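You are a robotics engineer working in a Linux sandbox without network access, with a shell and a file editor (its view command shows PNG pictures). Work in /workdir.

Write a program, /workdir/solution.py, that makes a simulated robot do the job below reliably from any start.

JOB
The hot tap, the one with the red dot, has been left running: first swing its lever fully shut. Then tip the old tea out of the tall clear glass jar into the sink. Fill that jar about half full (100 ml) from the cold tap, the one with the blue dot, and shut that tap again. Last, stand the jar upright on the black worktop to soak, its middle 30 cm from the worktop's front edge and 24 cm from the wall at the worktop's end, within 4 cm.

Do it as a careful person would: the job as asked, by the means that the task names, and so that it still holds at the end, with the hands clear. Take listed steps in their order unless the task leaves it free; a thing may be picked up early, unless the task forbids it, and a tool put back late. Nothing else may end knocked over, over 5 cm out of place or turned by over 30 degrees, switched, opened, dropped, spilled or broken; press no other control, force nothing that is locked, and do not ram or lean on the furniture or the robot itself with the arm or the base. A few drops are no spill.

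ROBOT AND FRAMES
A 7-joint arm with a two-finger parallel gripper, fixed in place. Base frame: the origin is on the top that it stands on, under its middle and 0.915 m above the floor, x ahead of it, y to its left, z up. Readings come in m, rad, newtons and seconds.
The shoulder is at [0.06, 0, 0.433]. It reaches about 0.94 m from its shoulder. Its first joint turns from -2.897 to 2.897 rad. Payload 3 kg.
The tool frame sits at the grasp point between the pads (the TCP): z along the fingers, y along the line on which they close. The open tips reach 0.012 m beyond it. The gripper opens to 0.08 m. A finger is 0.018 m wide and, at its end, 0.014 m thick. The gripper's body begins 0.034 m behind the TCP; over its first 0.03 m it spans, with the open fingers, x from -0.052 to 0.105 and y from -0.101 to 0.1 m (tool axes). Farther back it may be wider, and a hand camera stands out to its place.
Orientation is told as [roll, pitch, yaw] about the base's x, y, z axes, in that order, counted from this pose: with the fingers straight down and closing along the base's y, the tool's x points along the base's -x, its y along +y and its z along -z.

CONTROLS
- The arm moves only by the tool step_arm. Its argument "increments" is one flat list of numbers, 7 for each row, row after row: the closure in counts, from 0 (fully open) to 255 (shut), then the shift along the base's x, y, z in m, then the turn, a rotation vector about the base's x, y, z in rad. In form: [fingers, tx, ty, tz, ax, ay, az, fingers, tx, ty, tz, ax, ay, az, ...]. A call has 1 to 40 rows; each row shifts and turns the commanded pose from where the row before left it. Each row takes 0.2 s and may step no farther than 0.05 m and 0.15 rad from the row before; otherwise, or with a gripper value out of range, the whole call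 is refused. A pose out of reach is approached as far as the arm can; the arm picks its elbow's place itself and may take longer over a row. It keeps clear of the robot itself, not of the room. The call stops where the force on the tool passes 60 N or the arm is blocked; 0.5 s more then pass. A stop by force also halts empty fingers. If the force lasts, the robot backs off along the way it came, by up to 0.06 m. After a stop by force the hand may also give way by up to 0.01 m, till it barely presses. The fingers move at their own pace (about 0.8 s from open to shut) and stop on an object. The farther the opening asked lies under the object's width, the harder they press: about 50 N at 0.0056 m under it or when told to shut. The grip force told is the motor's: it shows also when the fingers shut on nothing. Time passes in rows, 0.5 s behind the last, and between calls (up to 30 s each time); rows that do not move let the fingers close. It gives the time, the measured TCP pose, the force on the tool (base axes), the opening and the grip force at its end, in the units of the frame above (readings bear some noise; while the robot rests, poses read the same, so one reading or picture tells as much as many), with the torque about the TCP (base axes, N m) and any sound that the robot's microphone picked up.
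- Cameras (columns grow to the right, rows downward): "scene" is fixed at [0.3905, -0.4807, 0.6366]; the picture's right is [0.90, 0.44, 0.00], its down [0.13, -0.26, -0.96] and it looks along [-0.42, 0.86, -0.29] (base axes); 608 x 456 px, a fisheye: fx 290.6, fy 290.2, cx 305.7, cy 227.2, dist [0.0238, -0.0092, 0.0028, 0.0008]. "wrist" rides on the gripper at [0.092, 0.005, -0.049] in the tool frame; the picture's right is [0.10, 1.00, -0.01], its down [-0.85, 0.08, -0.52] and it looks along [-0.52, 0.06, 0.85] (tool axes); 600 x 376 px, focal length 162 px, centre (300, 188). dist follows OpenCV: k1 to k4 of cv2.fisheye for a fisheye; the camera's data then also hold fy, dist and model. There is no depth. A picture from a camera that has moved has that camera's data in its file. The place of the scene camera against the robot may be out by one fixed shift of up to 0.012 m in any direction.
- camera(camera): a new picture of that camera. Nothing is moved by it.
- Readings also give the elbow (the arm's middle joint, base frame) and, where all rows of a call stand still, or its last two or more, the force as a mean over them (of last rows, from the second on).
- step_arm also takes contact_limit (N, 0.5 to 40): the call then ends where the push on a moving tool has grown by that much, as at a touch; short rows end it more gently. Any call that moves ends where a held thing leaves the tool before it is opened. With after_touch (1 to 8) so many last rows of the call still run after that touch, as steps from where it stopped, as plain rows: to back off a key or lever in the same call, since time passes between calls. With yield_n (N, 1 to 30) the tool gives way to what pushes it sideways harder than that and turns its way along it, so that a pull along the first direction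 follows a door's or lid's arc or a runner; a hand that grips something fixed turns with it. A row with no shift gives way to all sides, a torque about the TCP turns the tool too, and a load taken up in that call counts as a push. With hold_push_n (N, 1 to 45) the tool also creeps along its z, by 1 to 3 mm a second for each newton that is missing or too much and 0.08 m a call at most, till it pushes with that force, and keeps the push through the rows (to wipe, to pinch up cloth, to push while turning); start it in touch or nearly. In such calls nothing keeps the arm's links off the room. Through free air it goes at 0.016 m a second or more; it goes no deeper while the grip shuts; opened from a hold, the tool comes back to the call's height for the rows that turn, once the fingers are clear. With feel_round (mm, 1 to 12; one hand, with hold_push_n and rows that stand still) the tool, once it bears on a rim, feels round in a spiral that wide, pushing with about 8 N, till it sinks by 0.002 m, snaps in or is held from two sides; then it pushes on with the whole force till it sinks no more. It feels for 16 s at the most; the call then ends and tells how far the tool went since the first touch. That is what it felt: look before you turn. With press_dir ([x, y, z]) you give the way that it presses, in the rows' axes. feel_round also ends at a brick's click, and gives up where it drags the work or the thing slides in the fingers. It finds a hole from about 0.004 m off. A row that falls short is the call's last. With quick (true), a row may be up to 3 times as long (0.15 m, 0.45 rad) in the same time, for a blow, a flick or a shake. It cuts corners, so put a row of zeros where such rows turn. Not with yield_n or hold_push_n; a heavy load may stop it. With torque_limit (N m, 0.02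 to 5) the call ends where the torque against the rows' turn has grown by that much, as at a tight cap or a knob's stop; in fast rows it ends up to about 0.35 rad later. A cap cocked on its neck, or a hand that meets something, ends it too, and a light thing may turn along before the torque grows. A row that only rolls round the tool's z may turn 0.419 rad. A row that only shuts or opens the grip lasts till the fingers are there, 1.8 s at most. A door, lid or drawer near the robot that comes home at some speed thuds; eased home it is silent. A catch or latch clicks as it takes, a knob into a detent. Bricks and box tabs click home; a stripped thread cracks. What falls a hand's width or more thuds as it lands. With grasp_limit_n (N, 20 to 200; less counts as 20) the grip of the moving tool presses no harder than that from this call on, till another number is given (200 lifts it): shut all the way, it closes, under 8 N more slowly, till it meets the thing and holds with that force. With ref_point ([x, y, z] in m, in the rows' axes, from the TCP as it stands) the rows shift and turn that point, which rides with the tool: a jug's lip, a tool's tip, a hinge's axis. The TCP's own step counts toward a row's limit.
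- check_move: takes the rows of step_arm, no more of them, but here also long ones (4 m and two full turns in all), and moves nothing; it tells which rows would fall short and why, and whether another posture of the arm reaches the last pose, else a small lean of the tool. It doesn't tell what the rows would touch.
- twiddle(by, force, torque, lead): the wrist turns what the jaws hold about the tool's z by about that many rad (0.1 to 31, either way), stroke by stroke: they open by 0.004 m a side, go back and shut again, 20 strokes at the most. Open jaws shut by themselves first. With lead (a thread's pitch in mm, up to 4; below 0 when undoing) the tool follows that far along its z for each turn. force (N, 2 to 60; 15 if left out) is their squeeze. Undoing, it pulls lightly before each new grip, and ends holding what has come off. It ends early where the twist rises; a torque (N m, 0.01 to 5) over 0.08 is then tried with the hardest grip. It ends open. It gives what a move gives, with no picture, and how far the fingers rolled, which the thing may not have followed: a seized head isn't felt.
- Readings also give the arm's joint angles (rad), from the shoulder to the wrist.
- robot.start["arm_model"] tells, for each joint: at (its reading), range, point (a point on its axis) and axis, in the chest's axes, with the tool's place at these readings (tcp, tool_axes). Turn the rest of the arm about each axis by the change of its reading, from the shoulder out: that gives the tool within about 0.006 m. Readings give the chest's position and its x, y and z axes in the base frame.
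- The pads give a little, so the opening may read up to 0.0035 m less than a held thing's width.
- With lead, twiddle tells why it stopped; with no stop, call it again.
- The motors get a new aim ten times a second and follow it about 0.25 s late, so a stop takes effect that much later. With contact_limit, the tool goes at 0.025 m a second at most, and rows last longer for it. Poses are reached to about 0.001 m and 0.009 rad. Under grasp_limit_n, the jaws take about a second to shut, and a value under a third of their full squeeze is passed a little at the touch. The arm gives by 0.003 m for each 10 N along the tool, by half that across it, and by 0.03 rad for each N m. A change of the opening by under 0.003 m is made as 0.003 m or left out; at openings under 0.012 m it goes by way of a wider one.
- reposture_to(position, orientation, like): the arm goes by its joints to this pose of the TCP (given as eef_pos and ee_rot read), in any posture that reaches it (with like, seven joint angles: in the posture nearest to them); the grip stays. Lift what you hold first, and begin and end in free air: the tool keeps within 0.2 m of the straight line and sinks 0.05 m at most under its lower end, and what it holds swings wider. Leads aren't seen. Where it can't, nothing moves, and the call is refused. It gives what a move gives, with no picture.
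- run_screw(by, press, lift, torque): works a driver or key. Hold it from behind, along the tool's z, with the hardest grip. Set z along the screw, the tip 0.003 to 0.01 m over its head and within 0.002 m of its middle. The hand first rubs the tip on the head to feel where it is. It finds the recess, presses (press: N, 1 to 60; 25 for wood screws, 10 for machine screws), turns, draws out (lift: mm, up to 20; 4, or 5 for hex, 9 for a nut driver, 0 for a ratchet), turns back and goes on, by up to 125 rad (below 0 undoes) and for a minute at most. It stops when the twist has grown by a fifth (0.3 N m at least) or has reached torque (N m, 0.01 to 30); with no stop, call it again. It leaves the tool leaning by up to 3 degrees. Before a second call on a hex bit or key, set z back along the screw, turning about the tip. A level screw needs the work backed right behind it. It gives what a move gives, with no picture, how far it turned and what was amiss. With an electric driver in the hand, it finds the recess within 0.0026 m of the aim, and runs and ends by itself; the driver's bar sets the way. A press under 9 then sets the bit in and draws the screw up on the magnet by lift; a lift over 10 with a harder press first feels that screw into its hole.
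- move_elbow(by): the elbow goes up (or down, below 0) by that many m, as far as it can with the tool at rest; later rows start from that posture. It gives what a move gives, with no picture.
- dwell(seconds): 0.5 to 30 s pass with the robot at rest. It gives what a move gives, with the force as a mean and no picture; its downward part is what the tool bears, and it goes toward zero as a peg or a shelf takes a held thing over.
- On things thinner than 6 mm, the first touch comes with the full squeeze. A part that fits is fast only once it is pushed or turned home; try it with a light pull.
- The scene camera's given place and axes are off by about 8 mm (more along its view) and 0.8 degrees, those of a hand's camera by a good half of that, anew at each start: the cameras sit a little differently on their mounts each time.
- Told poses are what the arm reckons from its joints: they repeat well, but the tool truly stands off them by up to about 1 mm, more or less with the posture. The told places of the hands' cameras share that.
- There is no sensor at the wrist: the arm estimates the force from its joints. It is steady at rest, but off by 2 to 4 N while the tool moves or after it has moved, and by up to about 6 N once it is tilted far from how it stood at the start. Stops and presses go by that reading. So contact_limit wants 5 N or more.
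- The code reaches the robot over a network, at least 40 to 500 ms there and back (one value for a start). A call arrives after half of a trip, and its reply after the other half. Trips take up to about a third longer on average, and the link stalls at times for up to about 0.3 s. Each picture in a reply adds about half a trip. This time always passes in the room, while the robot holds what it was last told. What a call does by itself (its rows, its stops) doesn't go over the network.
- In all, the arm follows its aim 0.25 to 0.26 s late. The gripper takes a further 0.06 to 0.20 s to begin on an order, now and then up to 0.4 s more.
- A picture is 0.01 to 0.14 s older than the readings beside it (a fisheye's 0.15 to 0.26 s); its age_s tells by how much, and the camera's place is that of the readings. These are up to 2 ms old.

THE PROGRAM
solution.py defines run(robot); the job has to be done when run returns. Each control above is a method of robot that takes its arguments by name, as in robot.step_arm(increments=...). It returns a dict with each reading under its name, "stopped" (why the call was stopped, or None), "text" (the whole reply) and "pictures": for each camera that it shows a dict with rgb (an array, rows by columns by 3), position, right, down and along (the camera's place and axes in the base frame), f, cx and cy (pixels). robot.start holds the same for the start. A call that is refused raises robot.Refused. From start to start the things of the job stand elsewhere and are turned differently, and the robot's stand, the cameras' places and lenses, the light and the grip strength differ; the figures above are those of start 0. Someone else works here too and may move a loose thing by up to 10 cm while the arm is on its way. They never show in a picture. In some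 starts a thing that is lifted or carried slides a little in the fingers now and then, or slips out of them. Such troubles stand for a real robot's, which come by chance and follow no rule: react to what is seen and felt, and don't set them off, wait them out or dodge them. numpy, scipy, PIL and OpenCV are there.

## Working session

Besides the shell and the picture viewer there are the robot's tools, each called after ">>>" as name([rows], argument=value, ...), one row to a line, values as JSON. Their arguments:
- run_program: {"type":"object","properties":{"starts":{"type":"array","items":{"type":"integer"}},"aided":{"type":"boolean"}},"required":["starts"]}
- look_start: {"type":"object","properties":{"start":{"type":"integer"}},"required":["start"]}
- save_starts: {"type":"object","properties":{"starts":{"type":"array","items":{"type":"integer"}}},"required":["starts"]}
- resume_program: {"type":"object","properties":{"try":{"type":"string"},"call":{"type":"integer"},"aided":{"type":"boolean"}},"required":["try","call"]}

Start 0 reads:
clock: 0.0
eef_pos: [0.2077, 0.2633, 0.2794]
ee_rot: [0.0, 0.0, -0.004]
contact_force: [0.0, 0.0, 0.0]
torque: [0.0, 0.0, 0.0]
finger_gap: 0.08
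finger_force: 0.0
joint angles: [0.822, -0.51, 0.305, 3.007, 0.25, 0.637, 0.894]
elbow: [-0.016, -0.046, 0.7469]
chest position: [-0.0001, 0.0, 0.4328]
chest axes: [[1.0, -0.0003, 0.0], [0.0003, 1.0, 0.0], [0.0, 0.0, 1.0]]
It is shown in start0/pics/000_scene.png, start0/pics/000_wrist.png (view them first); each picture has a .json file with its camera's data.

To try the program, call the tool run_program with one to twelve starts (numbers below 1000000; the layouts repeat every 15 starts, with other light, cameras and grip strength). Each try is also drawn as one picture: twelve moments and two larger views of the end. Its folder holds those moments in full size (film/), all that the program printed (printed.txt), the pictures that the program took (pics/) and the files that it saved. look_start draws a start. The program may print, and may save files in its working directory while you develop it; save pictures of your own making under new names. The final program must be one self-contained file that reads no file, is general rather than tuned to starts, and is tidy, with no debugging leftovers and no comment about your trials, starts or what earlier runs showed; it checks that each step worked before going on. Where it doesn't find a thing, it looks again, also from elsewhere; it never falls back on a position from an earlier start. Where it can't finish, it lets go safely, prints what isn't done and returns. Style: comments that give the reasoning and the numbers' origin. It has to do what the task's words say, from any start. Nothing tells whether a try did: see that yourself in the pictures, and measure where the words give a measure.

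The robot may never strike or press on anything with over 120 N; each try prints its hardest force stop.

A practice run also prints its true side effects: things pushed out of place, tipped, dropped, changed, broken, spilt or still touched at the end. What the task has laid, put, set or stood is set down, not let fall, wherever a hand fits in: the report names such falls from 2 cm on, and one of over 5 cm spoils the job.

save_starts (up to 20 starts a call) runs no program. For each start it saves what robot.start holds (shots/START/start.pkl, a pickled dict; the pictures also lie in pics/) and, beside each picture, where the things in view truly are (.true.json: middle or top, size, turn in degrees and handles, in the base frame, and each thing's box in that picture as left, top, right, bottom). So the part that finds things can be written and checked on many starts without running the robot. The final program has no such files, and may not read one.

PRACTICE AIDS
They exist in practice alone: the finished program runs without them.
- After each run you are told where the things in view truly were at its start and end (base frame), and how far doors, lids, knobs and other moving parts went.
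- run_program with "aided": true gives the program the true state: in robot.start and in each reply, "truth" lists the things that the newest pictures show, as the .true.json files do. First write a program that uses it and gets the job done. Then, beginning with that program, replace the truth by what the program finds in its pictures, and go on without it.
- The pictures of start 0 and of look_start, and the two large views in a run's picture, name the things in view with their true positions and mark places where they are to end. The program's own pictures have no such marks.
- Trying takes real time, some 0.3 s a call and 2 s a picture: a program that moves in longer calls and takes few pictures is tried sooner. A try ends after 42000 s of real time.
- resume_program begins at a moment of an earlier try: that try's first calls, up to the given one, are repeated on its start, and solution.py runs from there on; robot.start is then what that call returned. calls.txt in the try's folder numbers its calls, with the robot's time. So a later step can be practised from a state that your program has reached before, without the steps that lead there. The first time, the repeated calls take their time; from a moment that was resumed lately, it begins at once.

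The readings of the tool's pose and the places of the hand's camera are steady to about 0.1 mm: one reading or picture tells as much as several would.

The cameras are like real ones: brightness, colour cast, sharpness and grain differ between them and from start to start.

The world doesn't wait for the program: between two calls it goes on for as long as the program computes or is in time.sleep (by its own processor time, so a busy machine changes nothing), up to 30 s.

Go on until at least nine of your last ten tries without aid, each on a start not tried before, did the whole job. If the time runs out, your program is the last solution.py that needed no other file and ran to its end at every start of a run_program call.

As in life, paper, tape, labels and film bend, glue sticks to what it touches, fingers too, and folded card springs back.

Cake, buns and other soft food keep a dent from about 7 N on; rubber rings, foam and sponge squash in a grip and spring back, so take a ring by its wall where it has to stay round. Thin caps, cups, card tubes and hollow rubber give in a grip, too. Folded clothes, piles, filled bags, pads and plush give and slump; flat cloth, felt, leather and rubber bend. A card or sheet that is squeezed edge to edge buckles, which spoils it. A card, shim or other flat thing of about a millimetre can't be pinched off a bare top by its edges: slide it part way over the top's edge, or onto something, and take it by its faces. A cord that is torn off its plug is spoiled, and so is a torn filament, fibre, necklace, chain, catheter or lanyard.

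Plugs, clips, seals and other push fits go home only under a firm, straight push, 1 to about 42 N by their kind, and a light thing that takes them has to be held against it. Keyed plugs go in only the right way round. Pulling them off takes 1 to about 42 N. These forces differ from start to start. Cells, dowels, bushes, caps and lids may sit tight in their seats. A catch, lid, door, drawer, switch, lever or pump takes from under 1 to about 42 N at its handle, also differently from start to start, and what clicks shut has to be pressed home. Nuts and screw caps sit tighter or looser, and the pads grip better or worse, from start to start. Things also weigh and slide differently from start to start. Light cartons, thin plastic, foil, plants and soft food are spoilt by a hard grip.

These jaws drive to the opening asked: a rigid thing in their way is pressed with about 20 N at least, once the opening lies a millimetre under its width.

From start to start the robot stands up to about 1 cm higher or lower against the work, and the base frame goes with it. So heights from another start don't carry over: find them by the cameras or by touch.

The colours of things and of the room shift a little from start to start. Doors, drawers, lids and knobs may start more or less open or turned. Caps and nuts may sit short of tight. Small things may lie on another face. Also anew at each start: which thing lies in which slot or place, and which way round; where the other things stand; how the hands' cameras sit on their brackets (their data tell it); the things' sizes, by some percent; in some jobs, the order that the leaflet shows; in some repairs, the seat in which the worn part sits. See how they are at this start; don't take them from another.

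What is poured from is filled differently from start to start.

```bash
cd /workdir; ls -laR . | head -50; cat start0/pics/*.json; nproc; free -g; python3 -c "import cv2, scipy, numpy; print(cv2.__version__, scipy.__version__, numpy.__version__)"
```

```text
.:
total 16
drwxr-xr-x  4 agent agent 4096 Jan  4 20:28 .
drwxr-xr-x 22 root  root  4096 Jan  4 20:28 ..
drwxr-xr-x  2 agent agent 4096 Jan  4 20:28 pics
drwxr-xr-x  3 agent agent 4096 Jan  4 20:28 start0

./pics:
total 8
drwxr-xr-x 2 agent agent 4096 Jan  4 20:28 .
drwxr-xr-x 4 agent agent 4096 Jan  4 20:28 ..

./start0:
total 12
drwxr-xr-x 3 agent agent 4096 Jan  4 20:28 .
drwxr-xr-x 4 agent agent 4096 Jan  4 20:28 ..
drwxr-xr-x 2 agent agent 4096 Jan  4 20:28 pics

./start0/pics:
total 696
drwxr-xr-x 2 agent agent   4096 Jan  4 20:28 .
drwxr-xr-x 3 agent agent   4096 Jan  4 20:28 ..
-rw-r--r-- 1 agent agent    273 Jan  1  1970 000_scene.json
-rw-r--r-- 1 agent agent 390077 Jan  1  1970 000_scene.png
-rw-r--r-- 1 agent agent    197 Jan  1  1970 000_wrist.json
-rw-r--r-- 1 agent agent 301899 Jan  1  1970 000_wrist.png
{"position": [0.3905, -0.4807, 0.6366], "right": [0.8987, 0.4385, 0.0], "down": [0.1256, -0.2575, -0.9581], "along": [-0.4201, 0.861, -0.2865], "f": 290.6, "cx": 305.7, "cy": 227.2, "fy": 290.2, "dist": [0.0238, -0.0092, 0.0028, 0.0008], "model": "fisheye", "age_s": 0.185}{"position": [0.1147, 0.2675, 0.3288], "right": [-0.0912, 0.9958, 0.0071], "down": [0.8495, 0.0741, 0.5224], "along": [0.5196, 0.0536, -0.8527], "f": 161.9, "cx": 300.0, "cy": 188.0, "age_s": 0.07}2
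               total        used        free      shared  buff/cache   available
Mem:               3           0           3           0           0           3
Swap:              0           0           0
4.12.0 1.16.1 2.3.5
```

View /workdir/start0/pics/000_scene.png

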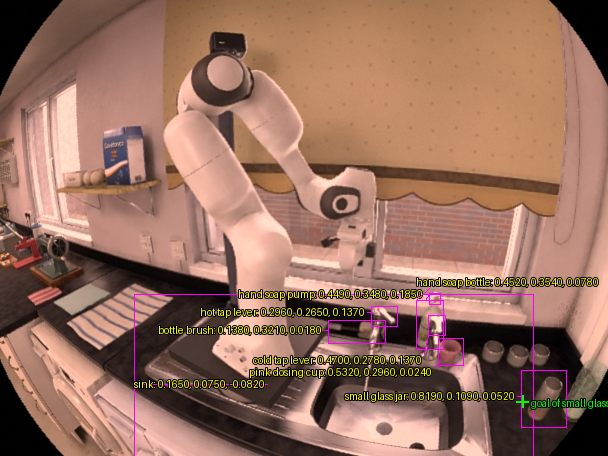

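View /workdir/start0/pics/000_wrist.png

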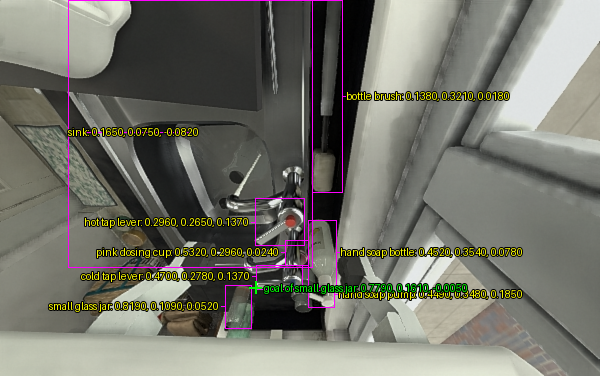

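>>> save_starts(starts=[0,1,2,3,4,5,6,7,8,9,10,11,12,13,14,15,16,17,18,19])

```text
shots/0: start.pkl, pics/000_scene.true.json, pics/000_wrist.true.json
shots/1: start.pkl, pics/000_scene.true.json, pics/000_wrist.true.json
shots/2: start.pkl, pics/000_scene.true.json, pics/000_wrist.true.json
shots/3: start.pkl, pics/000_scene.true.json, pics/000_wrist.true.json
shots/4: start.pkl, pics/000_scene.true.json, pics/000_wrist.true.json
shots/5: start.pkl, pics/000_scene.true.json, pics/000_wrist.true.json
shots/6: start.pkl, pics/000_scene.true.json, pics/000_wrist.true.json
shots/7: start.pkl, pics/000_scene.true.json, pics/000_wrist.true.json
shots/8: start.pkl, pics/000_scene.true.json, pics/000_wrist.true.json
shots/9: start.pkl, pics/000_scene.true.json, pics/000_wrist.true.json
shots/10: start.pkl, pics/000_scene.true.json, pics/000_wrist.true.json
shots/11: start.pkl, pics/000_scene.true.json, pics/000_wrist.true.json
shots/12: start.pkl, pics/000_scene.true.json, pics/000_wrist.true.json
shots/13: start.pkl, pics/000_scene.true.json, pics/000_wrist.true.json
shots/14: start.pkl, pics/000_scene.true.json, pics/000_wrist.true.json
shots/15: start.pkl, pics/000_scene.true.json, pics/000_wrist.true.json
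shots/16: start.pkl, pics/000_scene.true.json, pics/000_wrist.true.json
shots/17: start.pkl, pics/000_scene.true.json, pics/000_wrist.true.json
shots/18: start.pkl, pics/000_scene.true.json, pics/000_wrist.true.json
shots/19: start.pkl, pics/000_scene.true.json, pics/000_wrist.true.json
```

>>> look_start(start=1)

```text
clock: 0.0
eef_pos: [0.434, 0.1555, 0.296]
ee_rot: [0.002, -0.002, 0.0]
contact_force: [0.0, 0.0, 0.0]
torque: [0.0, 0.0, 0.0]
finger_gap: 0.0799
finger_force: 0.1
joint angles: [0.354, -0.197, 0.042, 2.69, 0.014, 0.648, 0.384]
elbow: [0.0768, 0.0101, 0.759]
chest position: [-0.0001, -0.0001, 0.433]
chest axes: [[1.0, -0.0004, 0.0], [0.0004, 1.0, 0.0], [0.0, 0.0, 1.0]]
pictures: runs/002_start1/pics/000_scene.png, runs/002_start1/pics/000_wrist.png
```

```bash
cd /workdir; ls -R shots/0; cat shots/0/pics/000_scene.true.json; echo; cat shots/0/pics/000_wrist.true.json; python3 -c "
import pickle
d=pickle.load(open('shots/0/start.pkl','rb'))
for k,v in d.items():
    if k=='pictures':
        for c,p in v.items():
            print(c,{a:(b if a!='rgb' else b.shape) for a,b in p.items()})
    else: print(k,v)
"
```

```text
shots/0:
pics
start.pkl

shots/0/pics:
000_scene.json
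000_scene.png
000_scene.true.json
000_wrist.json
000_wrist.png
000_wrist.true.json
{"time_s": 0.0, "things": [{"name": "hot tap lever", "centre": [0.296, 0.265, 0.137], "handles": [[0.329, 0.233, 0.15]], "moves": "turns", "axis": [0.0, 0.0, 1.0], "pivot": [0.29, 0.271, 0.129], "now": 40.0, "shut_open": [0.0, 90.0], "box": [371, 306, 397, 326]}, {"name": "small glass jar", "centre": [0.819, 0.109, 0.052], "size": [0.06, 0.06, 0.115], "yaw": -133.0, "tilt": 0, "foot_top_z": [-0.006, 0.109], "box": [521, 370, 566, 427]}, {"name": "sink", "centre": [0.165, 0.075, -0.082], "size": [0.43, 0.99, 0.163], "yaw": -84.0, "tilt": 0, "foot_top_z": [-0.163, 0.0], "box": [134, 294, 533, 480]}, {"name": "worktop end", "top": [0.827, 0.085, -0.005], "size": [0.32, 0.24], "yaw": -84.0}, {"name": "hand soap pump", "centre": [0.449, 0.348, 0.185], "handles": [[0.452, 0.354, 0.193]], "moves": "slides", "axis": [0.0, 0.01, -1.0], "now": -0.0, "shut_open": [0.0, 0.013], "box": [429, 293, 440, 304]}, {"name": "bottle brush", "centre": [0.138, 0.321, 0.018], "size": [0.34, 0.044, 0.048], "yaw": 6.0, "tilt": 0, "foot_top_z": [-0.006, 0.043], "box": [328, 320, 385, 343]}, {"name": "cold tap lever", "centre": [0.47, 0.278, 0.137], "handles": [[0.475, 0.232, 0.15]], "moves": "turns", "axis": [0.0, 0.0, 1.0], "pivot": [0.469, 0.286, 0.129], "now": 0.0, "shut_open": [0.0, 90.0], "box": [428, 315, 445, 335]}, {"name": "hand soap bottle", "centre": [0.452, 0.354, 0.078], "size": [0.062, 0.062, 0.166], "yaw": -24.0, "tilt": 0, "foot_top_z": [-0.006, 0.161], "box": [416, 300, 443, 349]}, {"name": "pink dosing cup", "centre": [0.532, 0.296, 0.024], "size": [0.066, 0.064, 0.05], "yaw": -96.0, "tilt": 0, "foot_top_z": [-0.001, 0.049], "box": [438, 338, 463, 365]}]}
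{"time_s": 0.0, "things": [{"name": "hot tap lever", "centre": [0.296, 0.265, 0.137], "handles": [[0.329, 0.233, 0.15]], "moves": "turns", "axis": [0.0, 0.0, 1.0], "pivot": [0.29, 0.271, 0.129], "now": 40.0, "shut_open": [0.0, 90.0], "box": [255, 198, 304, 245]}, {"name": "small glass jar", "centre": [0.819, 0.109, 0.052], "size": [0.06, 0.06, 0.115], "yaw": -133.0, "tilt": 0, "foot_top_z": [-0.006, 0.109], "box": [225, 285, 251, 328]}, {"name": "sink", "centre": [0.165, 0.075, -0.082], "size": [0.43, 0.99, 0.163], "yaw": -84.0, "tilt": 0, "foot_top_z": [-0.163, 0.0], "box": [68, 0, 312, 267]}, {"name": "worktop end", "top": [0.827, 0.085, -0.005], "size": [0.32, 0.24], "yaw": -84.0}, {"name": "hand soap pump", "centre": [0.449, 0.348, 0.185], "handles": [[0.452, 0.354, 0.193]], "moves": "slides", "axis": [0.0, 0.01, -1.0], "now": -0.0, "shut_open": [0.0, 0.013], "box": [308, 286, 334, 307]}, {"name": "bottle brush", "centre": [0.138, 0.321, 0.018], "size": [0.34, 0.044, 0.048], "yaw": 6.0, "tilt": 0, "foot_top_z": [-0.006, 0.043], "box": [312, 0, 342, 192]}, {"name": "cold tap lever", "centre": [0.47, 0.278, 0.137], "handles": [[0.475, 0.232, 0.15]], "moves": "turns", "axis": [0.0, 0.0, 1.0], "pivot": [0.469, 0.286, 0.129], "now": 0.0, "shut_open": [0.0, 90.0], "box": [256, 265, 302, 289]}, {"name": "hand soap bottle", "centre": [0.452, 0.354, 0.078], "size": [0.062, 0.062, 0.166], "yaw": -24.0, "tilt": 0, "foot_top_z": [-0.006, 0.161], "box": [308, 220, 336, 290]}, {"name": "pink dosing cup", "centre": [0.532, 0.296, 0.024], "size": [0.066, 0.064, 0.05], "yaw": -96.0, "tilt": 0, "foot_top_z": [-0.001, 0.049], "box": [285, 240, 308, 265]}]}stopped None
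text clock: 0.0
eef_pos: [0.2077, 0.2633, 0.2794]
ee_rot: [0.0, 0.0, -0.004]
contact_force: [0.0, 0.0, 0.0]
torque: [0.0, 0.0, 0.0]
finger_gap: 0.08
finger_force: 0.0
joint angles: [0.822, -0.51, 0.305, 3.007, 0.25, 0.637, 0.894]
elbow: [-0.016, -0.046, 0.7469]
chest position: [-0.0001, 0.0, 0.4328]
chest axes: [[1.0, -0.0003, 0.0], [0.0003, 1.0, 0.0], [0.0, 0.0, 1.0]]
clock 0.0
eef_pos [0.2077, 0.2633, 0.2794]
ee_rot [0.0, 0.0, -0.004]
contact_force [0.0, 0.0, 0.0]
torque [0.0, 0.0, 0.0]
finger_gap 0.08
finger_force 0.0
joint angles [0.822, -0.51, 0.305, 3.007, 0.25, 0.637, 0.894]
elbow [-0.016, -0.046, 0.7469]
chest position [-0.0001, 0.0, 0.4328]
chest axes [[1.0, -0.0003, 0.0], [0.0003, 1.0, 0.0], [0.0, 0.0, 1.0]]
scene {'position': array([ 0.3905, -0.4807,  0.6366]), 'right': array([0.8987, 0.4385, 0.    ]), 'down': array([ 0.1256, -0.2575, -0.9581]), 'along': array([-0.4201,  0.861 , -0.2865]), 'f': 290.6, 'cx': 305.7, 'cy': 227.2, 'fy': 290.2, 'dist': array([ 0.0238, -0.0092,  0.0028,  0.0008]), 'model': 'fisheye', 'age_s': 0.185, 'rgb': (456, 608, 3)}
wrist {'position': array([0.1147, 0.2675, 0.3288]), 'right': array([-0.0912,  0.9958,  0.0071]), 'down': array([0.8495, 0.0741, 0.5224]), 'along': array([ 0.5196,  0.0536, -0.8527]), 'f': 161.9, 'cx': 300.0, 'cy': 188.0, 'age_s': 0.07, 'rgb': (376, 600, 3)}
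arm_model {'at': [0.82222, -0.50894, 0.30613, 3.00755, 0.24888, 0.63792, 0.89396], 'range': [[-2.86234, 2.86234], [-1.72788, 1.72788], [-2.86234, 2.86234], [0.10472, 3.03687], [-2.86234, 2.86234], [-0.57596, 3.12414], [-3.64774, 2.07694]], 'point': [[0.06, 0.0, 0.0], [0.06, 0.0, 0.0], [-0.0448, -0.1128, 0.276], [-0.0163, -0.0456, 0.3143], [0.1523, 0.1949, 0.0535], [0.1523, 0.1949, 0.0535], [0.2077, 0.2632, -0.0535]], 'axis': [[0.0, 0.0, 1.0], [-0.7327, 0.6806, 0.0], [-0.3316, -0.357, 0.8733], [-0.8777, 0.4561, -0.1469], [0.3749, 0.4628, -0.8033], [-0.7772, 0.6293, -0.0002], [0.0002, 0.0, -1.0]], 'slides': [False, False, False, False, False, False, False], 'tcp': [0.2077, 0.2632, -0.1535], 'tool_axes': [[-1.0, 0.0038, -0.0002], [0.0038, 1.0, 0.0], [0.0002, 0.0, -1.0]]}
```

View /workdir/runs/002_start1/pics/000_scene.png

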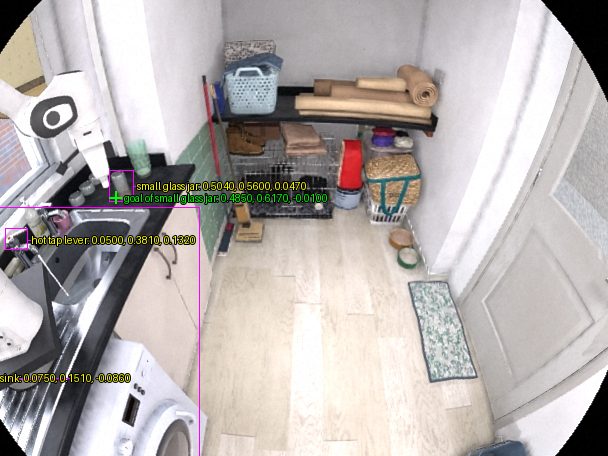

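View /workdir/runs/002_start1/pics/000_wrist.png

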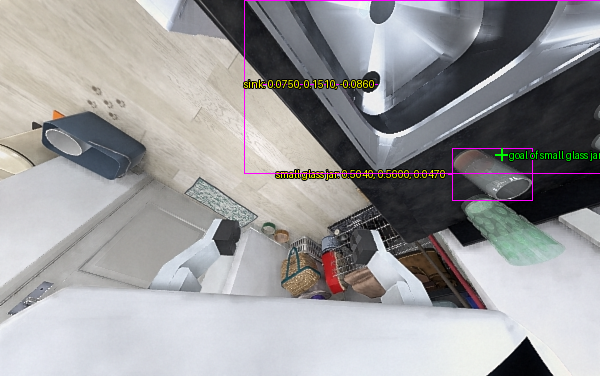

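```bash
cd /workdir; mkdir -p dev; cat > dev/tab.py <<'E'
import json,pickle,numpy as np,sys
for s in range(20):
    d=pickle.load(open(f'shots/{s}/start.pkl','rb'))
    T={}
    for c in('scene','wrist'):
        for t in json.load(open(f'shots/{s}/pics/000_{c}.true.json'))['things']: T[t['name']]=t
    print('==',s,d['eef_pos'],d['ee_rot'],'scene',d['pictures']['scene']['position'],d['pictures']['scene']['along'],'wf',d['pictures']['wrist']['f'], d['joint angles'])
    for n,t in T.items():
        print('   ',{k:v for k,v in t.items() if k not in('box','moves','axis','shut_open')})
E
python3 dev/tab.py
python3 - <<'E'
import cv2,numpy as np
for c in('scene','wrist'):
  for j,rr in enumerate([range(0,9),range(9,18)]):
    ims=[cv2.imread(f'/workdir/shots/{s}/pics/000_{c}.png') for s in rr]
    for s,i in zip(rr,ims): cv2.putText(i,str(s),(10,30),0,1,(0,255,255),2)
    cv2.imwrite(f'/workdir/dev/m_{c}{j}.png',np.vstack([np.hstack(ims[i:i+3]) for i in range(0,9,3)]))
E
```

```text
== 0 [0.2077, 0.2633, 0.2794] [0.0, 0.0, -0.004] scene [ 0.3905 -0.4807  0.6366] [-0.4201  0.861  -0.2865] wf 161.9 [0.822, -0.51, 0.305, 3.007, 0.25, 0.637, 0.894]
    {'name': 'hot tap lever', 'centre': [0.296, 0.265, 0.137], 'handles': [[0.329, 0.233, 0.15]], 'pivot': [0.29, 0.271, 0.129], 'now': 40.0}
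    {'name': 'small glass jar', 'centre': [0.819, 0.109, 0.052], 'size': [0.06, 0.06, 0.115], 'yaw': -133.0, 'tilt': 0, 'foot_top_z': [-0.006, 0.109]}
    {'name': 'sink', 'centre': [0.165, 0.075, -0.082], 'size': [0.43, 0.99, 0.163], 'yaw': -84.0, 'tilt': 0, 'foot_top_z': [-0.163, 0.0]}
    {'name': 'worktop end', 'top': [0.827, 0.085, -0.005], 'size': [0.32, 0.24], 'yaw': -84.0}
    {'name': 'hand soap pump', 'centre': [0.449, 0.348, 0.185], 'handles': [[0.452, 0.354, 0.193]], 'now': -0.0}
    {'name': 'bottle brush', 'centre': [0.138, 0.321, 0.018], 'size': [0.34, 0.044, 0.048], 'yaw': 6.0, 'tilt': 0, 'foot_top_z': [-0.006, 0.043]}
    {'name': 'cold tap lever', 'centre': [0.47, 0.278, 0.137], 'handles': [[0.475, 0.232, 0.15]], 'pivot': [0.469, 0.286, 0.129], 'now': 0.0}
    {'name': 'hand soap bottle', 'centre': [0.452, 0.354, 0.078], 'size': [0.062, 0.062, 0.166], 'yaw': -24.0, 'tilt': 0, 'foot_top_z': [-0.006, 0.161]}
    {'name': 'pink dosing cup', 'centre': [0.532, 0.296, 0.024], 'size': [0.066, 0.064, 0.05], 'yaw': -96.0, 'tilt': 0, 'foot_top_z': [-0.001, 0.049]}
== 1 [0.434, 0.1555, 0.296] [0.002, -0.002, 0.0] scene [ 0.4112 -0.6374  0.6236] [ 0.4983  0.5601 -0.6618] wf 164.6 [0.354, -0.197, 0.042, 2.69, 0.014, 0.648, 0.384]
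    {'name': 'hot tap lever', 'centre': [0.05, 0.381, 0.132], 'handles': [[0.097, 0.379, 0.145]], 'pivot': [0.042, 0.382, 0.124], 'now': 40.0}
    {'name': 'small glass jar', 'centre': [0.504, 0.56, 0.047], 'size': [0.06, 0.06, 0.115], 'yaw': 101.0, 'tilt': 0, 'foot_top_z': [-0.01, 0.105]}
    {'name': 'sink', 'centre': [0.075, 0.151, -0.086], 'size': [0.43, 0.99, 0.163], 'yaw': -43.0, 'tilt': 0, 'foot_top_z': [-0.168, -0.005]}
    {'name': 'worktop end', 'top': [0.571, 0.592, -0.01], 'size': [0.32, 0.24], 'yaw': -43.0}
== 2 [0.457, 0.0381, 0.3141] [0.0, 0.002, 0.0] scene [ 0.2346 -0.6409  0.786 ] [ 0.6496  0.4037 -0.6442] wf 166.4 [0.049, -0.258, 0.049, 2.693, 0.019, 0.709, 0.08]
    {'name': 'hot tap lever', 'centre': [0.127, 0.397, 0.134], 'handles': [[0.173, 0.388, 0.147]], 'pivot': [0.119, 0.399, 0.126], 'now': 40.0}
    {'name': 'small glass jar', 'centre': [0.771, 0.483, 0.049], 'size': [0.06, 0.06, 0.115], 'yaw': 70.0, 'tilt': 0, 'foot_top_z': [-0.008, 0.107]}
    {'name': 'sink', 'centre': [0.119, 0.166, -0.085], 'size': [0.43, 0.99, 0.163], 'yaw': -52.0, 'tilt': 0, 'foot_top_z': [-0.166, -0.003]}
    {'name': 'worktop end', 'top': [0.673, 0.53, -0.008], 'size': [0.32, 0.24], 'yaw': -52.0}
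== 3 [0.4099, 0.3378, 0.3201] [0.0, 0.0, 0.0] scene [ 0.3995 -0.4907  0.7737] [-0.0226  0.4145 -0.9098] wf 162.0 [0.745, -0.021, 0.023, 2.409, 0.002, 0.754, 0.768]
    {'name': 'hot tap lever', 'centre': [0.072, 0.412, 0.128], 'handles': [[0.119, 0.411, 0.141]], 'pivot': [0.064, 0.412, 0.12], 'now': 40.0}
    {'name': 'small glass jar', 'centre': [0.629, 0.535, 0.043], 'size': [0.06, 0.06, 0.115], 'yaw': 158.0, 'tilt': 0, 'foot_top_z': [-0.015, 0.101]}
    {'name': 'sink', 'centre': [0.109, 0.183, -0.091], 'size': [0.43, 0.99, 0.163], 'yaw': -40.0, 'tilt': 0, 'foot_top_z': [-0.172, -0.009]}
    {'name': 'worktop end', 'top': [0.582, 0.648, -0.014], 'size': [0.32, 0.24], 'yaw': -40.0}
    {'name': 'cold tap lever', 'centre': [0.19, 0.541, 0.128], 'handles': [[0.225, 0.511, 0.141]], 'pivot': [0.183, 0.546, 0.12], 'now': 0.0}
    {'name': 'hand soap pump', 'centre': [0.127, 0.577, 0.176], 'handles': [[0.125, 0.583, 0.184]], 'now': -0.0}
    {'name': 'pink dosing cup', 'centre': [0.296, 0.615, 0.015], 'size': [0.066, 0.064, 0.05], 'yaw': -23.0, 'tilt': 0, 'foot_top_z': [-0.01, 0.04]}
== 4 [0.6935, 0.0353, 0.3396] [0.0, 0.0, 0.0] scene [ 0.4077 -0.4812  0.7923] [ 0.3404  0.8365 -0.4294] wf 152.9 [-0.175, 0.36, 0.251, 1.838, -0.106, 0.956, 0.124]
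    {'name': 'hot tap lever', 'centre': [0.084, 0.428, 0.136], 'handles': [[0.13, 0.428, 0.148]], 'pivot': [0.075, 0.428, 0.127], 'now': 40.0}
    {'name': 'small glass jar', 'centre': [0.463, 0.664, 0.051], 'size': [0.06, 0.06, 0.115], 'yaw': -49.0, 'tilt': 0, 'foot_top_z': [-0.007, 0.108]}
    {'name': 'sink', 'centre': [0.12, 0.2, -0.083], 'size': [0.43, 0.99, 0.163], 'yaw': -40.0, 'tilt': 0, 'foot_top_z': [-0.165, -0.002]}
    {'name': 'worktop end', 'top': [0.593, 0.664, -0.007], 'size': [0.32, 0.24], 'yaw': -40.0}
== 5 [0.2231, 0.251, 0.3483] [0.0, 0.0, -0.001] scene [ 0.3928 -0.4794  0.6314] [-0.3219  0.9153 -0.2419] wf 169.0 [0.668, -0.742, 0.37, 2.93, 0.307, 0.941, 0.763]
    {'name': 'hot tap lever', 'centre': [0.323, 0.263, 0.131], 'handles': [[0.355, 0.23, 0.143]], 'pivot': [0.317, 0.27, 0.122], 'now': 40.0}
    {'name': 'small glass jar', 'centre': [0.753, 0.117, 0.046], 'size': [0.06, 0.06, 0.115], 'yaw': -118.0, 'tilt': 0, 'foot_top_z': [-0.012, 0.103]}
    {'name': 'sink', 'centre': [0.185, 0.078, -0.088], 'size': [0.43, 0.99, 0.163], 'yaw': -86.0, 'tilt': 0, 'foot_top_z': [-0.17, -0.007]}
    {'name': 'worktop end', 'top': [0.848, 0.065, -0.012], 'size': [0.32, 0.24], 'yaw': -86.0}
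    {'name': 'hand soap pump', 'centre': [0.479, 0.341, 0.179], 'handles': [[0.482, 0.346, 0.186]], 'now': -0.0}
    {'name': 'bottle brush', 'centre': [0.144, 0.32, 0.012], 'size': [0.34, 0.044, 0.048], 'yaw': 4.0, 'tilt': 0, 'foot_top_z': [-0.013, 0.036]}
    {'name': 'cold tap lever', 'centre': [0.497, 0.27, 0.131], 'handles': [[0.501, 0.224, 0.143]], 'pivot': [0.497, 0.278, 0.122], 'now': 0.0}
    {'name': 'hand soap bottle', 'centre': [0.482, 0.347, 0.071], 'size': [0.062, 0.062, 0.166], 'yaw': -26.0, 'tilt': 0, 'foot_top_z': [-0.012, 0.155]}
== 6 [0.3526, 0.2097, 0.337] [0.0, 0.0, -0.002] scene [ 0.0537 -0.478   0.6365] [ 0.1655  0.9775 -0.131 ] wf 158.4 [0.763, -0.443, -0.15, 2.786, -0.091, 0.798, 0.691]
    {'name': 'hot tap lever', 'centre': [0.284, 0.219, 0.133], 'handles': [[0.316, 0.186, 0.146]], 'pivot': [0.278, 0.225, 0.125], 'now': 40.0}
    {'name': 'small glass jar', 'centre': [0.702, -0.05, 0.048], 'size': [0.06, 0.06, 0.115], 'yaw': -149.0, 'tilt': 0, 'foot_top_z': [-0.009, 0.106]}
    {'name': 'sink', 'centre': [0.146, 0.034, -0.086], 'size': [0.43, 0.99, 0.163], 'yaw': -86.0, 'tilt': 0, 'foot_top_z': [-0.167, -0.004]}
    {'name': 'worktop end', 'top': [0.809, 0.021, -0.009], 'size': [0.32, 0.24], 'yaw': -86.0}
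    {'name': 'hand soap pump', 'centre': [0.44, 0.297, 0.182], 'handles': [[0.443, 0.302, 0.189]], 'now': -0.0}
    {'name': 'cold tap lever', 'centre': [0.458, 0.226, 0.133], 'handles': [[0.461, 0.18, 0.146]], 'pivot': [0.457, 0.234, 0.125], 'now': 0.0}
    {'name': 'hand soap bottle', 'centre': [0.443, 0.303, 0.074], 'size': [0.062, 0.062, 0.166], 'yaw': -26.0, 'tilt': 0, 'foot_top_z': [-0.009, 0.157]}
    {'name': 'bottle brush', 'centre': [0.144, 0.278, 0.014], 'size': [0.34, 0.044, 0.048], 'yaw': 4.0, 'tilt': 0, 'foot_top_z': [-0.01, 0.039]}
    {'name': 'pink dosing cup', 'centre': [0.596, 0.203, 0.02], 'size': [0.066, 0.064, 0.05], 'yaw': -136.0, 'tilt': 0, 'foot_top_z': [-0.005, 0.045]}
    {'name': 'sink window sash', 'centre': [0.467, 0.445, 0.666], 'handles': [[0.233, 0.371, 0.631]], 'pivot': [0.717, 0.491, -0.919], 'now': 0.0}
== 7 [0.3972, -0.278, 0.3026] [0.0, 0.0, -0.002] scene [ 0.216  -0.6365  0.6211] [-0.1798  0.5991 -0.7802] wf 158.7 [-0.653, -0.12, -0.037, 2.583, -0.007, 0.679, -0.684]
    {'name': 'hot tap lever', 'centre': [0.391, 0.168, 0.132], 'handles': [[0.418, 0.13, 0.145]], 'pivot': [0.386, 0.175, 0.124], 'now': 40.0}
    {'name': 'small glass jar', 'centre': [0.769, -0.013, 0.047], 'size': [0.06, 0.06, 0.115], 'yaw': 44.0, 'tilt': 0, 'foot_top_z': [-0.01, 0.105]}
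    {'name': 'sink', 'centre': [0.228, 0.005, -0.086], 'size': [0.43, 0.99, 0.163], 'yaw': -94.0, 'tilt': 0, 'foot_top_z': [-0.168, -0.005]}
    {'name': 'worktop end', 'top': [0.881, -0.106, -0.01], 'size': [0.32, 0.24], 'yaw': -94.0}
== 8 [0.3647, 0.1885, 0.3493] [0.0, 0.0, 0.0] scene [ 0.3934 -0.6293  0.7906] [-0.2956  0.919  -0.261 ] wf 167.6 [0.726, -0.478, -0.182, 2.775, -0.112, 0.841, 0.639]
    {'name': 'hot tap lever', 'centre': [0.458, 0.187, 0.13], 'handles': [[0.485, 0.15, 0.143]], 'pivot': [0.453, 0.194, 0.122], 'now': 40.0}
    {'name': 'small glass jar', 'centre': [0.844, -0.227, 0.045], 'size': [0.06, 0.06, 0.115], 'yaw': -18.0, 'tilt': 0, 'foot_top_z': [-0.012, 0.103]}
    {'name': 'sink', 'centre': [0.297, 0.021, -0.089], 'size': [0.43, 0.99, 0.163], 'yaw': -93.0, 'tilt': 0, 'foot_top_z': [-0.17, -0.007]}
    {'name': 'worktop end', 'top': [0.952, -0.078, -0.012], 'size': [0.32, 0.24], 'yaw': -93.0}
    {'name': 'hand soap pump', 'centre': [0.623, 0.243, 0.179], 'handles': [[0.626, 0.248, 0.186]], 'now': -0.0}
    {'name': 'cold tap lever', 'centre': [0.632, 0.171, 0.13], 'handles': [[0.629, 0.124, 0.143]], 'pivot': [0.632, 0.179, 0.122], 'now': 0.0}
    {'name': 'bottle brush', 'centre': [0.302, 0.269, 0.011], 'size': [0.34, 0.044, 0.048], 'yaw': -3.0, 'tilt': 0, 'foot_top_z': [-0.013, 0.036]}
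    {'name': 'hand soap bottle', 'centre': [0.626, 0.249, 0.071], 'size': [0.062, 0.062, 0.166], 'yaw': -33.0, 'tilt': 0, 'foot_top_z': [-0.012, 0.154]}
== 9 [0.4536, -0.1248, 0.295] [-0.002, 0.0, 0.0] scene [ 0.0593 -0.6297  0.7926] [ 0.4141  0.9028 -0.1163] wf 163.0 [0.333, -0.213, -0.665, 2.66, -0.218, 0.661, -0.148]
    {'name': 'hot tap lever', 'centre': [0.39, 0.169, 0.129], 'handles': [[0.416, 0.131, 0.142]], 'pivot': [0.385, 0.176, 0.121], 'now': 40.0}
    {'name': 'small glass jar', 'centre': [0.798, 0.02, 0.044], 'size': [0.06, 0.06, 0.115], 'yaw': 85.0, 'tilt': 0, 'foot_top_z': [-0.013, 0.102]}
    {'name': 'sink', 'centre': [0.222, 0.01, -0.09], 'size': [0.43, 0.99, 0.163], 'yaw': -96.0, 'tilt': 0, 'foot_top_z': [-0.171, -0.008]}
    {'name': 'worktop end', 'top': [0.873, -0.117, -0.013], 'size': [0.32, 0.24], 'yaw': -96.0}
    {'name': 'cold tap lever', 'centre': [0.563, 0.145, 0.129], 'handles': [[0.558, 0.099, 0.142]], 'pivot': [0.564, 0.154, 0.121], 'now': 0.0}
    {'name': 'hand soap pump', 'centre': [0.557, 0.218, 0.177], 'handles': [[0.561, 0.223, 0.185]], 'now': -0.0}
    {'name': 'pink dosing cup', 'centre': [0.628, 0.132, 0.016], 'size': [0.066, 0.064, 0.05], 'yaw': -69.0, 'tilt': 0, 'foot_top_z': [-0.009, 0.041]}
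    {'name': 'hand soap bottle', 'centre': [0.561, 0.224, 0.07], 'size': [0.062, 0.062, 0.166], 'yaw': -36.0, 'tilt': 0, 'foot_top_z': [-0.014, 0.153]}
== 10 [0.1828, 0.3761, 0.397] [0.0, 0.0, 0.0] scene [ 0.401  -0.4786  0.7933] [ 0.0413  0.9495 -0.3111] wf 141.8 [1.227, -0.424, 0.026, 2.602, 0.014, 0.965, 1.244]
    {'name': 'hot tap lever', 'centre': [0.109, 0.407, 0.134], 'handles': [[0.155, 0.399, 0.147]], 'pivot': [0.1, 0.409, 0.126], 'now': 40.0}
    {'name': 'small glass jar', 'centre': [0.509, 0.537, 0.049], 'size': [0.06, 0.06, 0.115], 'yaw': 70.0, 'tilt': 0, 'foot_top_z': [-0.008, 0.107]}
    {'name': 'sink', 'centre': [0.107, 0.176, -0.085], 'size': [0.43, 0.99, 0.163], 'yaw': -50.0, 'tilt': 0, 'foot_top_z': [-0.166, -0.003]}
    {'name': 'worktop end', 'top': [0.65, 0.556, -0.008], 'size': [0.32, 0.24], 'yaw': -50.0}
    {'name': 'hand soap pump', 'centre': [0.19, 0.562, 0.183], 'handles': [[0.189, 0.568, 0.19]], 'now': -0.0}
    {'name': 'cold tap lever', 'centre': [0.246, 0.515, 0.134], 'handles': [[0.276, 0.48, 0.147]], 'pivot': [0.24, 0.522, 0.126], 'now': 0.0}
    {'name': 'hand soap bottle', 'centre': [0.188, 0.569, 0.075], 'size': [0.062, 0.062, 0.166], 'yaw': 10.0, 'tilt': 0, 'foot_top_z': [-0.008, 0.158]}
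    {'name': 'sink window sash', 'centre': [0.125, 0.698, 0.667], 'handles': [[-0.021, 0.5, 0.632]], 'pivot': [0.299, 0.881, -0.918], 'now': 0.0}
    {'name': 'bottle brush', 'centre': [-0.061, 0.359, 0.015], 'size': [0.34, 0.044, 0.048], 'yaw': 40.0, 'tilt': 0, 'foot_top_z': [-0.009, 0.04]}
    {'name': 'pink dosing cup', 'centre': [0.277, 0.562, 0.021], 'size': [0.066, 0.064, 0.05], 'yaw': -91.0, 'tilt': 0, 'foot_top_z': [-0.004, 0.046]}
== 11 [0.1463, 0.3838, 0.3152] [0.0, 0.0, 0.0] scene [ 0.4058 -0.4948  0.7756] [ 0.259   0.2346 -0.937 ] wf 158.2 [1.33, -0.279, 0.021, 2.71, 0.009, 0.709, 1.344]
    {'name': 'hot tap lever', 'centre': [0.046, 0.428, 0.13], 'handles': [[0.092, 0.43, 0.143]], 'pivot': [0.037, 0.428, 0.122], 'now': 40.0}
    {'name': 'small glass jar', 'centre': [0.617, 0.552, 0.046], 'size': [0.06, 0.06, 0.115], 'yaw': -128.0, 'tilt': 0, 'foot_top_z': [-0.012, 0.103]}
    {'name': 'sink', 'centre': [0.09, 0.201, -0.088], 'size': [0.43, 0.99, 0.163], 'yaw': -38.0, 'tilt': 0, 'foot_top_z': [-0.17, -0.007]}
    {'name': 'worktop end', 'top': [0.547, 0.682, -0.012], 'size': [0.32, 0.24], 'yaw': -38.0}
    {'name': 'cold tap lever', 'centre': [0.159, 0.561, 0.13], 'handles': [[0.195, 0.533, 0.143]], 'pivot': [0.152, 0.567, 0.122], 'now': 0.0}
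    {'name': 'hand soap pump', 'centre': [0.095, 0.596, 0.179], 'handles': [[0.092, 0.602, 0.186]], 'now': -0.0}
    {'name': 'hand soap bottle', 'centre': [0.091, 0.602, 0.071], 'size': [0.062, 0.062, 0.166], 'yaw': 22.0, 'tilt': 0, 'foot_top_z': [-0.012, 0.154]}
    {'name': 'bottle brush', 'centre': [-0.111, 0.347, 0.012], 'size': [0.34, 0.044, 0.048], 'yaw': 52.0, 'tilt': 0, 'foot_top_z': [-0.013, 0.036]}
    {'name': 'pink dosing cup', 'centre': [0.235, 0.674, 0.017], 'size': [0.066, 0.064, 0.05], 'yaw': -31.0, 'tilt': 0, 'foot_top_z': [-0.008, 0.043]}
== 12 [0.4324, -0.2811, 0.327] [0.0, 0.0, -0.002] scene [ 0.0626 -0.6498  0.6165] [ 0.5615  0.0069 -0.8274] wf 157.4 [-0.634, -0.089, -0.014, 2.47, -0.002, 0.763, -0.646]
    {'name': 'hot tap lever', 'centre': [0.313, 0.185, 0.129], 'handles': [[0.34, 0.148, 0.142]], 'pivot': [0.308, 0.192, 0.121], 'now': 40.0}
    {'name': 'small glass jar', 'centre': [0.795, -0.061, 0.044], 'size': [0.06, 0.06, 0.115], 'yaw': 104.0, 'tilt': 0, 'foot_top_z': [-0.014, 0.101]}
    {'name': 'sink', 'centre': [0.152, 0.019, -0.09], 'size': [0.43, 0.99, 0.163], 'yaw': -94.0, 'tilt': 0, 'foot_top_z': [-0.171, -0.008]}
    {'name': 'worktop end', 'top': [0.807, -0.081, -0.013], 'size': [0.32, 0.24], 'yaw': -94.0}
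== 13 [0.256, 0.4107, 0.3338] [0.0, 0.0, 0.002] scene [ 0.3808 -0.4901  0.7926] [-0.8538  0.4431 -0.2733] wf 156.5 [1.091, -0.134, 0.037, 2.501, 0.007, 0.775, 1.121]
    {'name': 'hot tap lever', 'centre': [0.039, 0.411, 0.132], 'handles': [[0.086, 0.411, 0.145]], 'pivot': [0.031, 0.412, 0.124], 'now': 40.0}
    {'name': 'small glass jar', 'centre': [0.648, 0.504, 0.048], 'size': [0.06, 0.06, 0.115], 'yaw': -1.0, 'tilt': 0, 'foot_top_z': [-0.01, 0.105]}
    {'name': 'sink', 'centre': [0.074, 0.183, -0.086], 'size': [0.43, 0.99, 0.163], 'yaw': -41.0, 'tilt': 0, 'foot_top_z': [-0.168, -0.005]}
    {'name': 'worktop end', 'top': [0.55, 0.644, -0.01], 'size': [0.32, 0.24], 'yaw': -41.0}
    {'name': 'cold tap lever', 'centre': [0.158, 0.54, 0.132], 'handles': [[0.193, 0.51, 0.145]], 'pivot': [0.151, 0.545, 0.124], 'now': 0.0}
    {'name': 'hand soap pump', 'centre': [0.094, 0.577, 0.181], 'handles': [[0.092, 0.583, 0.188]], 'now': -0.0}
    {'name': 'hand soap bottle', 'centre': [0.092, 0.583, 0.073], 'size': [0.062, 0.062, 0.166], 'yaw': 20.0, 'tilt': 0, 'foot_top_z': [-0.01, 0.156]}
    {'name': 'pink dosing cup', 'centre': [0.241, 0.654, 0.019], 'size': [0.066, 0.064, 0.05], 'yaw': -94.0, 'tilt': 0, 'foot_top_z': [-0.006, 0.045]}
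== 14 [0.4963, 0.0429, 0.3377] [0.0, 0.0, 0.002] scene [ 0.0448 -0.637   0.6164] [-0.2321  0.5788 -0.7818] wf 163.2 [0.047, -0.19, 0.051, 2.55, 0.014, 0.782, 0.086]
    {'name': 'hot tap lever', 'centre': [0.316, 0.218, 0.128], 'handles': [[0.348, 0.184, 0.14]], 'pivot': [0.31, 0.224, 0.119], 'now': 40.0}
    {'name': 'small glass jar', 'centre': [0.731, 0.166, 0.043], 'size': [0.06, 0.06, 0.115], 'yaw': 11.0, 'tilt': 0, 'foot_top_z': [-0.015, 0.1]}
    {'name': 'sink', 'centre': [0.175, 0.035, -0.091], 'size': [0.43, 0.99, 0.163], 'yaw': -87.0, 'tilt': 0, 'foot_top_z': [-0.173, -0.01]}
    {'name': 'worktop end', 'top': [0.838, 0.01, -0.015], 'size': [0.32, 0.24], 'yaw': -87.0}
    {'name': 'cold tap lever', 'centre': [0.491, 0.221, 0.128], 'handles': [[0.493, 0.175, 0.14]], 'pivot': [0.49, 0.23, 0.119], 'now': 0.0}
    {'name': 'hand soap pump', 'centre': [0.474, 0.293, 0.176], 'handles': [[0.477, 0.299, 0.183]], 'now': -0.0}
    {'name': 'hand soap bottle', 'centre': [0.477, 0.299, 0.068], 'size': [0.062, 0.062, 0.166], 'yaw': -26.0, 'tilt': 0, 'foot_top_z': [-0.015, 0.151]}
    {'name': 'pink dosing cup', 'centre': [0.602, 0.248, 0.015], 'size': [0.066, 0.064, 0.05], 'yaw': -120.0, 'tilt': 0, 'foot_top_z': [-0.011, 0.04]}
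== 15 [0.439, 0.2175, 0.4001] [0.0, 0.0, 0.0] scene [ 0.2248 -0.4799  0.7941] [ 0.2132  0.8935 -0.3952] wf 172.9 [0.49, -0.297, 0.03, 2.477, 0.01, 0.96, 0.513]
    {'name': 'hot tap lever', 'centre': [0.296, 0.265, 0.137], 'handles': [[0.329, 0.233, 0.15]], 'pivot': [0.29, 0.271, 0.129], 'now': 40.0}
    {'name': 'small glass jar', 'centre': [0.819, 0.109, 0.052], 'size': [0.06, 0.06, 0.115], 'yaw': -133.0, 'tilt': 0, 'foot_top_z': [-0.006, 0.109]}
    {'name': 'sink', 'centre': [0.165, 0.075, -0.082], 'size': [0.43, 0.99, 0.163], 'yaw': -84.0, 'tilt': 0, 'foot_top_z': [-0.163, 0.0]}
    {'name': 'worktop end', 'top': [0.827, 0.085, -0.005], 'size': [0.32, 0.24], 'yaw': -84.0}
    {'name': 'hand soap pump', 'centre': [0.449, 0.348, 0.185], 'handles': [[0.452, 0.354, 0.193]], 'now': -0.0}
    {'name': 'cold tap lever', 'centre': [0.47, 0.278, 0.137], 'handles': [[0.475, 0.232, 0.15]], 'pivot': [0.469, 0.286, 0.129], 'now': 0.0}
    {'name': 'hand soap bottle', 'centre': [0.452, 0.354, 0.078], 'size': [0.062, 0.062, 0.166], 'yaw': -24.0, 'tilt': 0, 'foot_top_z': [-0.006, 0.161]}
    {'name': 'sink window sash', 'centre': [0.471, 0.497, 0.67], 'handles': [[0.24, 0.415, 0.635]], 'pivot': [0.719, 0.551, -0.915], 'now': 0.0}
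    {'name': 'pink dosing cup', 'centre': [0.532, 0.296, 0.024], 'size': [0.066, 0.064, 0.05], 'yaw': -96.0, 'tilt': 0, 'foot_top_z': [-0.001, 0.049]}
== 16 [0.3315, 0.324, 0.3724] [0.0, 0.0, -0.002] scene [ 0.385  -0.4955  0.6224] [-0.6637  0.2042 -0.7195] wf 155.1 [0.84, -0.3, 0.033, 2.559, 0.012, 0.883, 0.864]
    {'name': 'hot tap lever', 'centre': [0.05, 0.381, 0.132], 'handles': [[0.097, 0.379, 0.145]], 'pivot': [0.042, 0.382, 0.124], 'now': 40.0}
    {'name': 'small glass jar', 'centre': [0.504, 0.56, 0.047], 'size': [0.06, 0.06, 0.115], 'yaw': 101.0, 'tilt': 0, 'foot_top_z': [-0.01, 0.105]}
    {'name': 'sink', 'centre': [0.075, 0.151, -0.086], 'size': [0.43, 0.99, 0.163], 'yaw': -43.0, 'tilt': 0, 'foot_top_z': [-0.168, -0.005]}
    {'name': 'worktop end', 'top': [0.571, 0.592, -0.01], 'size': [0.32, 0.24], 'yaw': -43.0}
    {'name': 'cold tap lever', 'centre': [0.174, 0.504, 0.132], 'handles': [[0.208, 0.473, 0.145]], 'pivot': [0.168, 0.51, 0.124], 'now': 0.0}
    {'name': 'hand soap pump', 'centre': [0.113, 0.544, 0.181], 'handles': [[0.111, 0.55, 0.188]], 'now': -0.0}
    {'name': 'pink dosing cup', 'centre': [0.215, 0.557, 0.019], 'size': [0.066, 0.064, 0.05], 'yaw': -58.0, 'tilt': 0, 'foot_top_z': [-0.006, 0.044]}
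    {'name': 'hand soap bottle', 'centre': [0.11, 0.551, 0.073], 'size': [0.062, 0.062, 0.166], 'yaw': 17.0, 'tilt': 0, 'foot_top_z': [-0.01, 0.156]}
== 17 [0.272, 0.3574, 0.2991] [0.0, 0.0, 0.0] scene [ 0.3825 -0.4901  0.7905] [-0.7806  0.4402 -0.4437] wf 169.6 [1.018, -0.175, 0.019, 2.655, 0.005, 0.66, 1.033]
    {'name': 'hot tap lever', 'centre': [0.127, 0.397, 0.134], 'handles': [[0.173, 0.388, 0.147]], 'pivot': [0.119, 0.399, 0.126], 'now': 40.0}
    {'name': 'small glass jar', 'centre': [0.771, 0.483, 0.049], 'size': [0.06, 0.06, 0.115], 'yaw': 70.0, 'tilt': 0, 'foot_top_z': [-0.008, 0.107]}
    {'name': 'sink', 'centre': [0.119, 0.166, -0.085], 'size': [0.43, 0.99, 0.163], 'yaw': -52.0, 'tilt': 0, 'foot_top_z': [-0.166, -0.003]}
    {'name': 'worktop end', 'top': [0.673, 0.53, -0.008], 'size': [0.32, 0.24], 'yaw': -52.0}
    {'name': 'cold tap lever', 'centre': [0.268, 0.501, 0.134], 'handles': [[0.296, 0.465, 0.147]], 'pivot': [0.262, 0.508, 0.126], 'now': 0.0}
    {'name': 'hand soap pump', 'centre': [0.212, 0.55, 0.182], 'handles': [[0.211, 0.556, 0.19]], 'now': -0.0}
    {'name': 'hand soap bottle', 'centre': [0.211, 0.556, 0.075], 'size': [0.062, 0.062, 0.166], 'yaw': 9.0, 'tilt': 0, 'foot_top_z': [-0.008, 0.158]}
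    {'name': 'pink dosing cup', 'centre': [0.366, 0.579, 0.021], 'size': [0.066, 0.064, 0.05], 'yaw': -56.0, 'tilt': 0, 'foot_top_z': [-0.004, 0.046]}
    {'name': 'bottle brush', 'centre': [-0.044, 0.354, 0.015], 'size': [0.34, 0.044, 0.048], 'yaw': 38.0, 'tilt': 0, 'foot_top_z': [-0.009, 0.04]}
== 18 [0.5447, 0.1246, 0.3058] [0.0, 0.0, 0.0] scene [ 0.2057 -0.4893  0.7805] [-0.6388  0.4733 -0.6066] wf 145.0 [0.246, 0.042, 0.005, 2.374, 0.0, 0.726, 0.251]
    {'name': 'hot tap lever', 'centre': [0.072, 0.412, 0.128], 'handles': [[0.119, 0.411, 0.141]], 'pivot': [0.064, 0.412, 0.12], 'now': 40.0}
    {'name': 'small glass jar', 'centre': [0.629, 0.535, 0.043], 'size': [0.06, 0.06, 0.115], 'yaw': 158.0, 'tilt': 0, 'foot_top_z': [-0.015, 0.101]}
    {'name': 'sink', 'centre': [0.109, 0.183, -0.091], 'size': [0.43, 0.99, 0.163], 'yaw': -40.0, 'tilt': 0, 'foot_top_z': [-0.172, -0.009]}
    {'name': 'worktop end', 'top': [0.582, 0.648, -0.014], 'size': [0.32, 0.24], 'yaw': -40.0}
== 19 [0.4424, 0.2834, 0.37] [-0.002, 0.002, 0.0] scene [ 0.3982 -0.6295  0.7929] [-0.0797  0.9106 -0.4054] wf 170.9 [0.579, -0.136, 0.058, 2.395, 0.009, 0.885, 0.632]
    {'name': 'hot tap lever', 'centre': [0.084, 0.428, 0.136], 'handles': [[0.13, 0.428, 0.148]], 'pivot': [0.075, 0.428, 0.127], 'now': 40.0}
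    {'name': 'small glass jar', 'centre': [0.463, 0.664, 0.051], 'size': [0.06, 0.06, 0.115], 'yaw': -49.0, 'tilt': 0, 'foot_top_z': [-0.007, 0.108]}
    {'name': 'sink', 'centre': [0.12, 0.2, -0.083], 'size': [0.43, 0.99, 0.163], 'yaw': -40.0, 'tilt': 0, 'foot_top_z': [-0.165, -0.002]}
    {'name': 'worktop end', 'top': [0.593, 0.664, -0.007], 'size': [0.32, 0.24], 'yaw': -40.0}
    {'name': 'cold tap lever', 'centre': [0.201, 0.557, 0.136], 'handles': [[0.237, 0.527, 0.148]], 'pivot': [0.195, 0.563, 0.127], 'now': 0.0}
```

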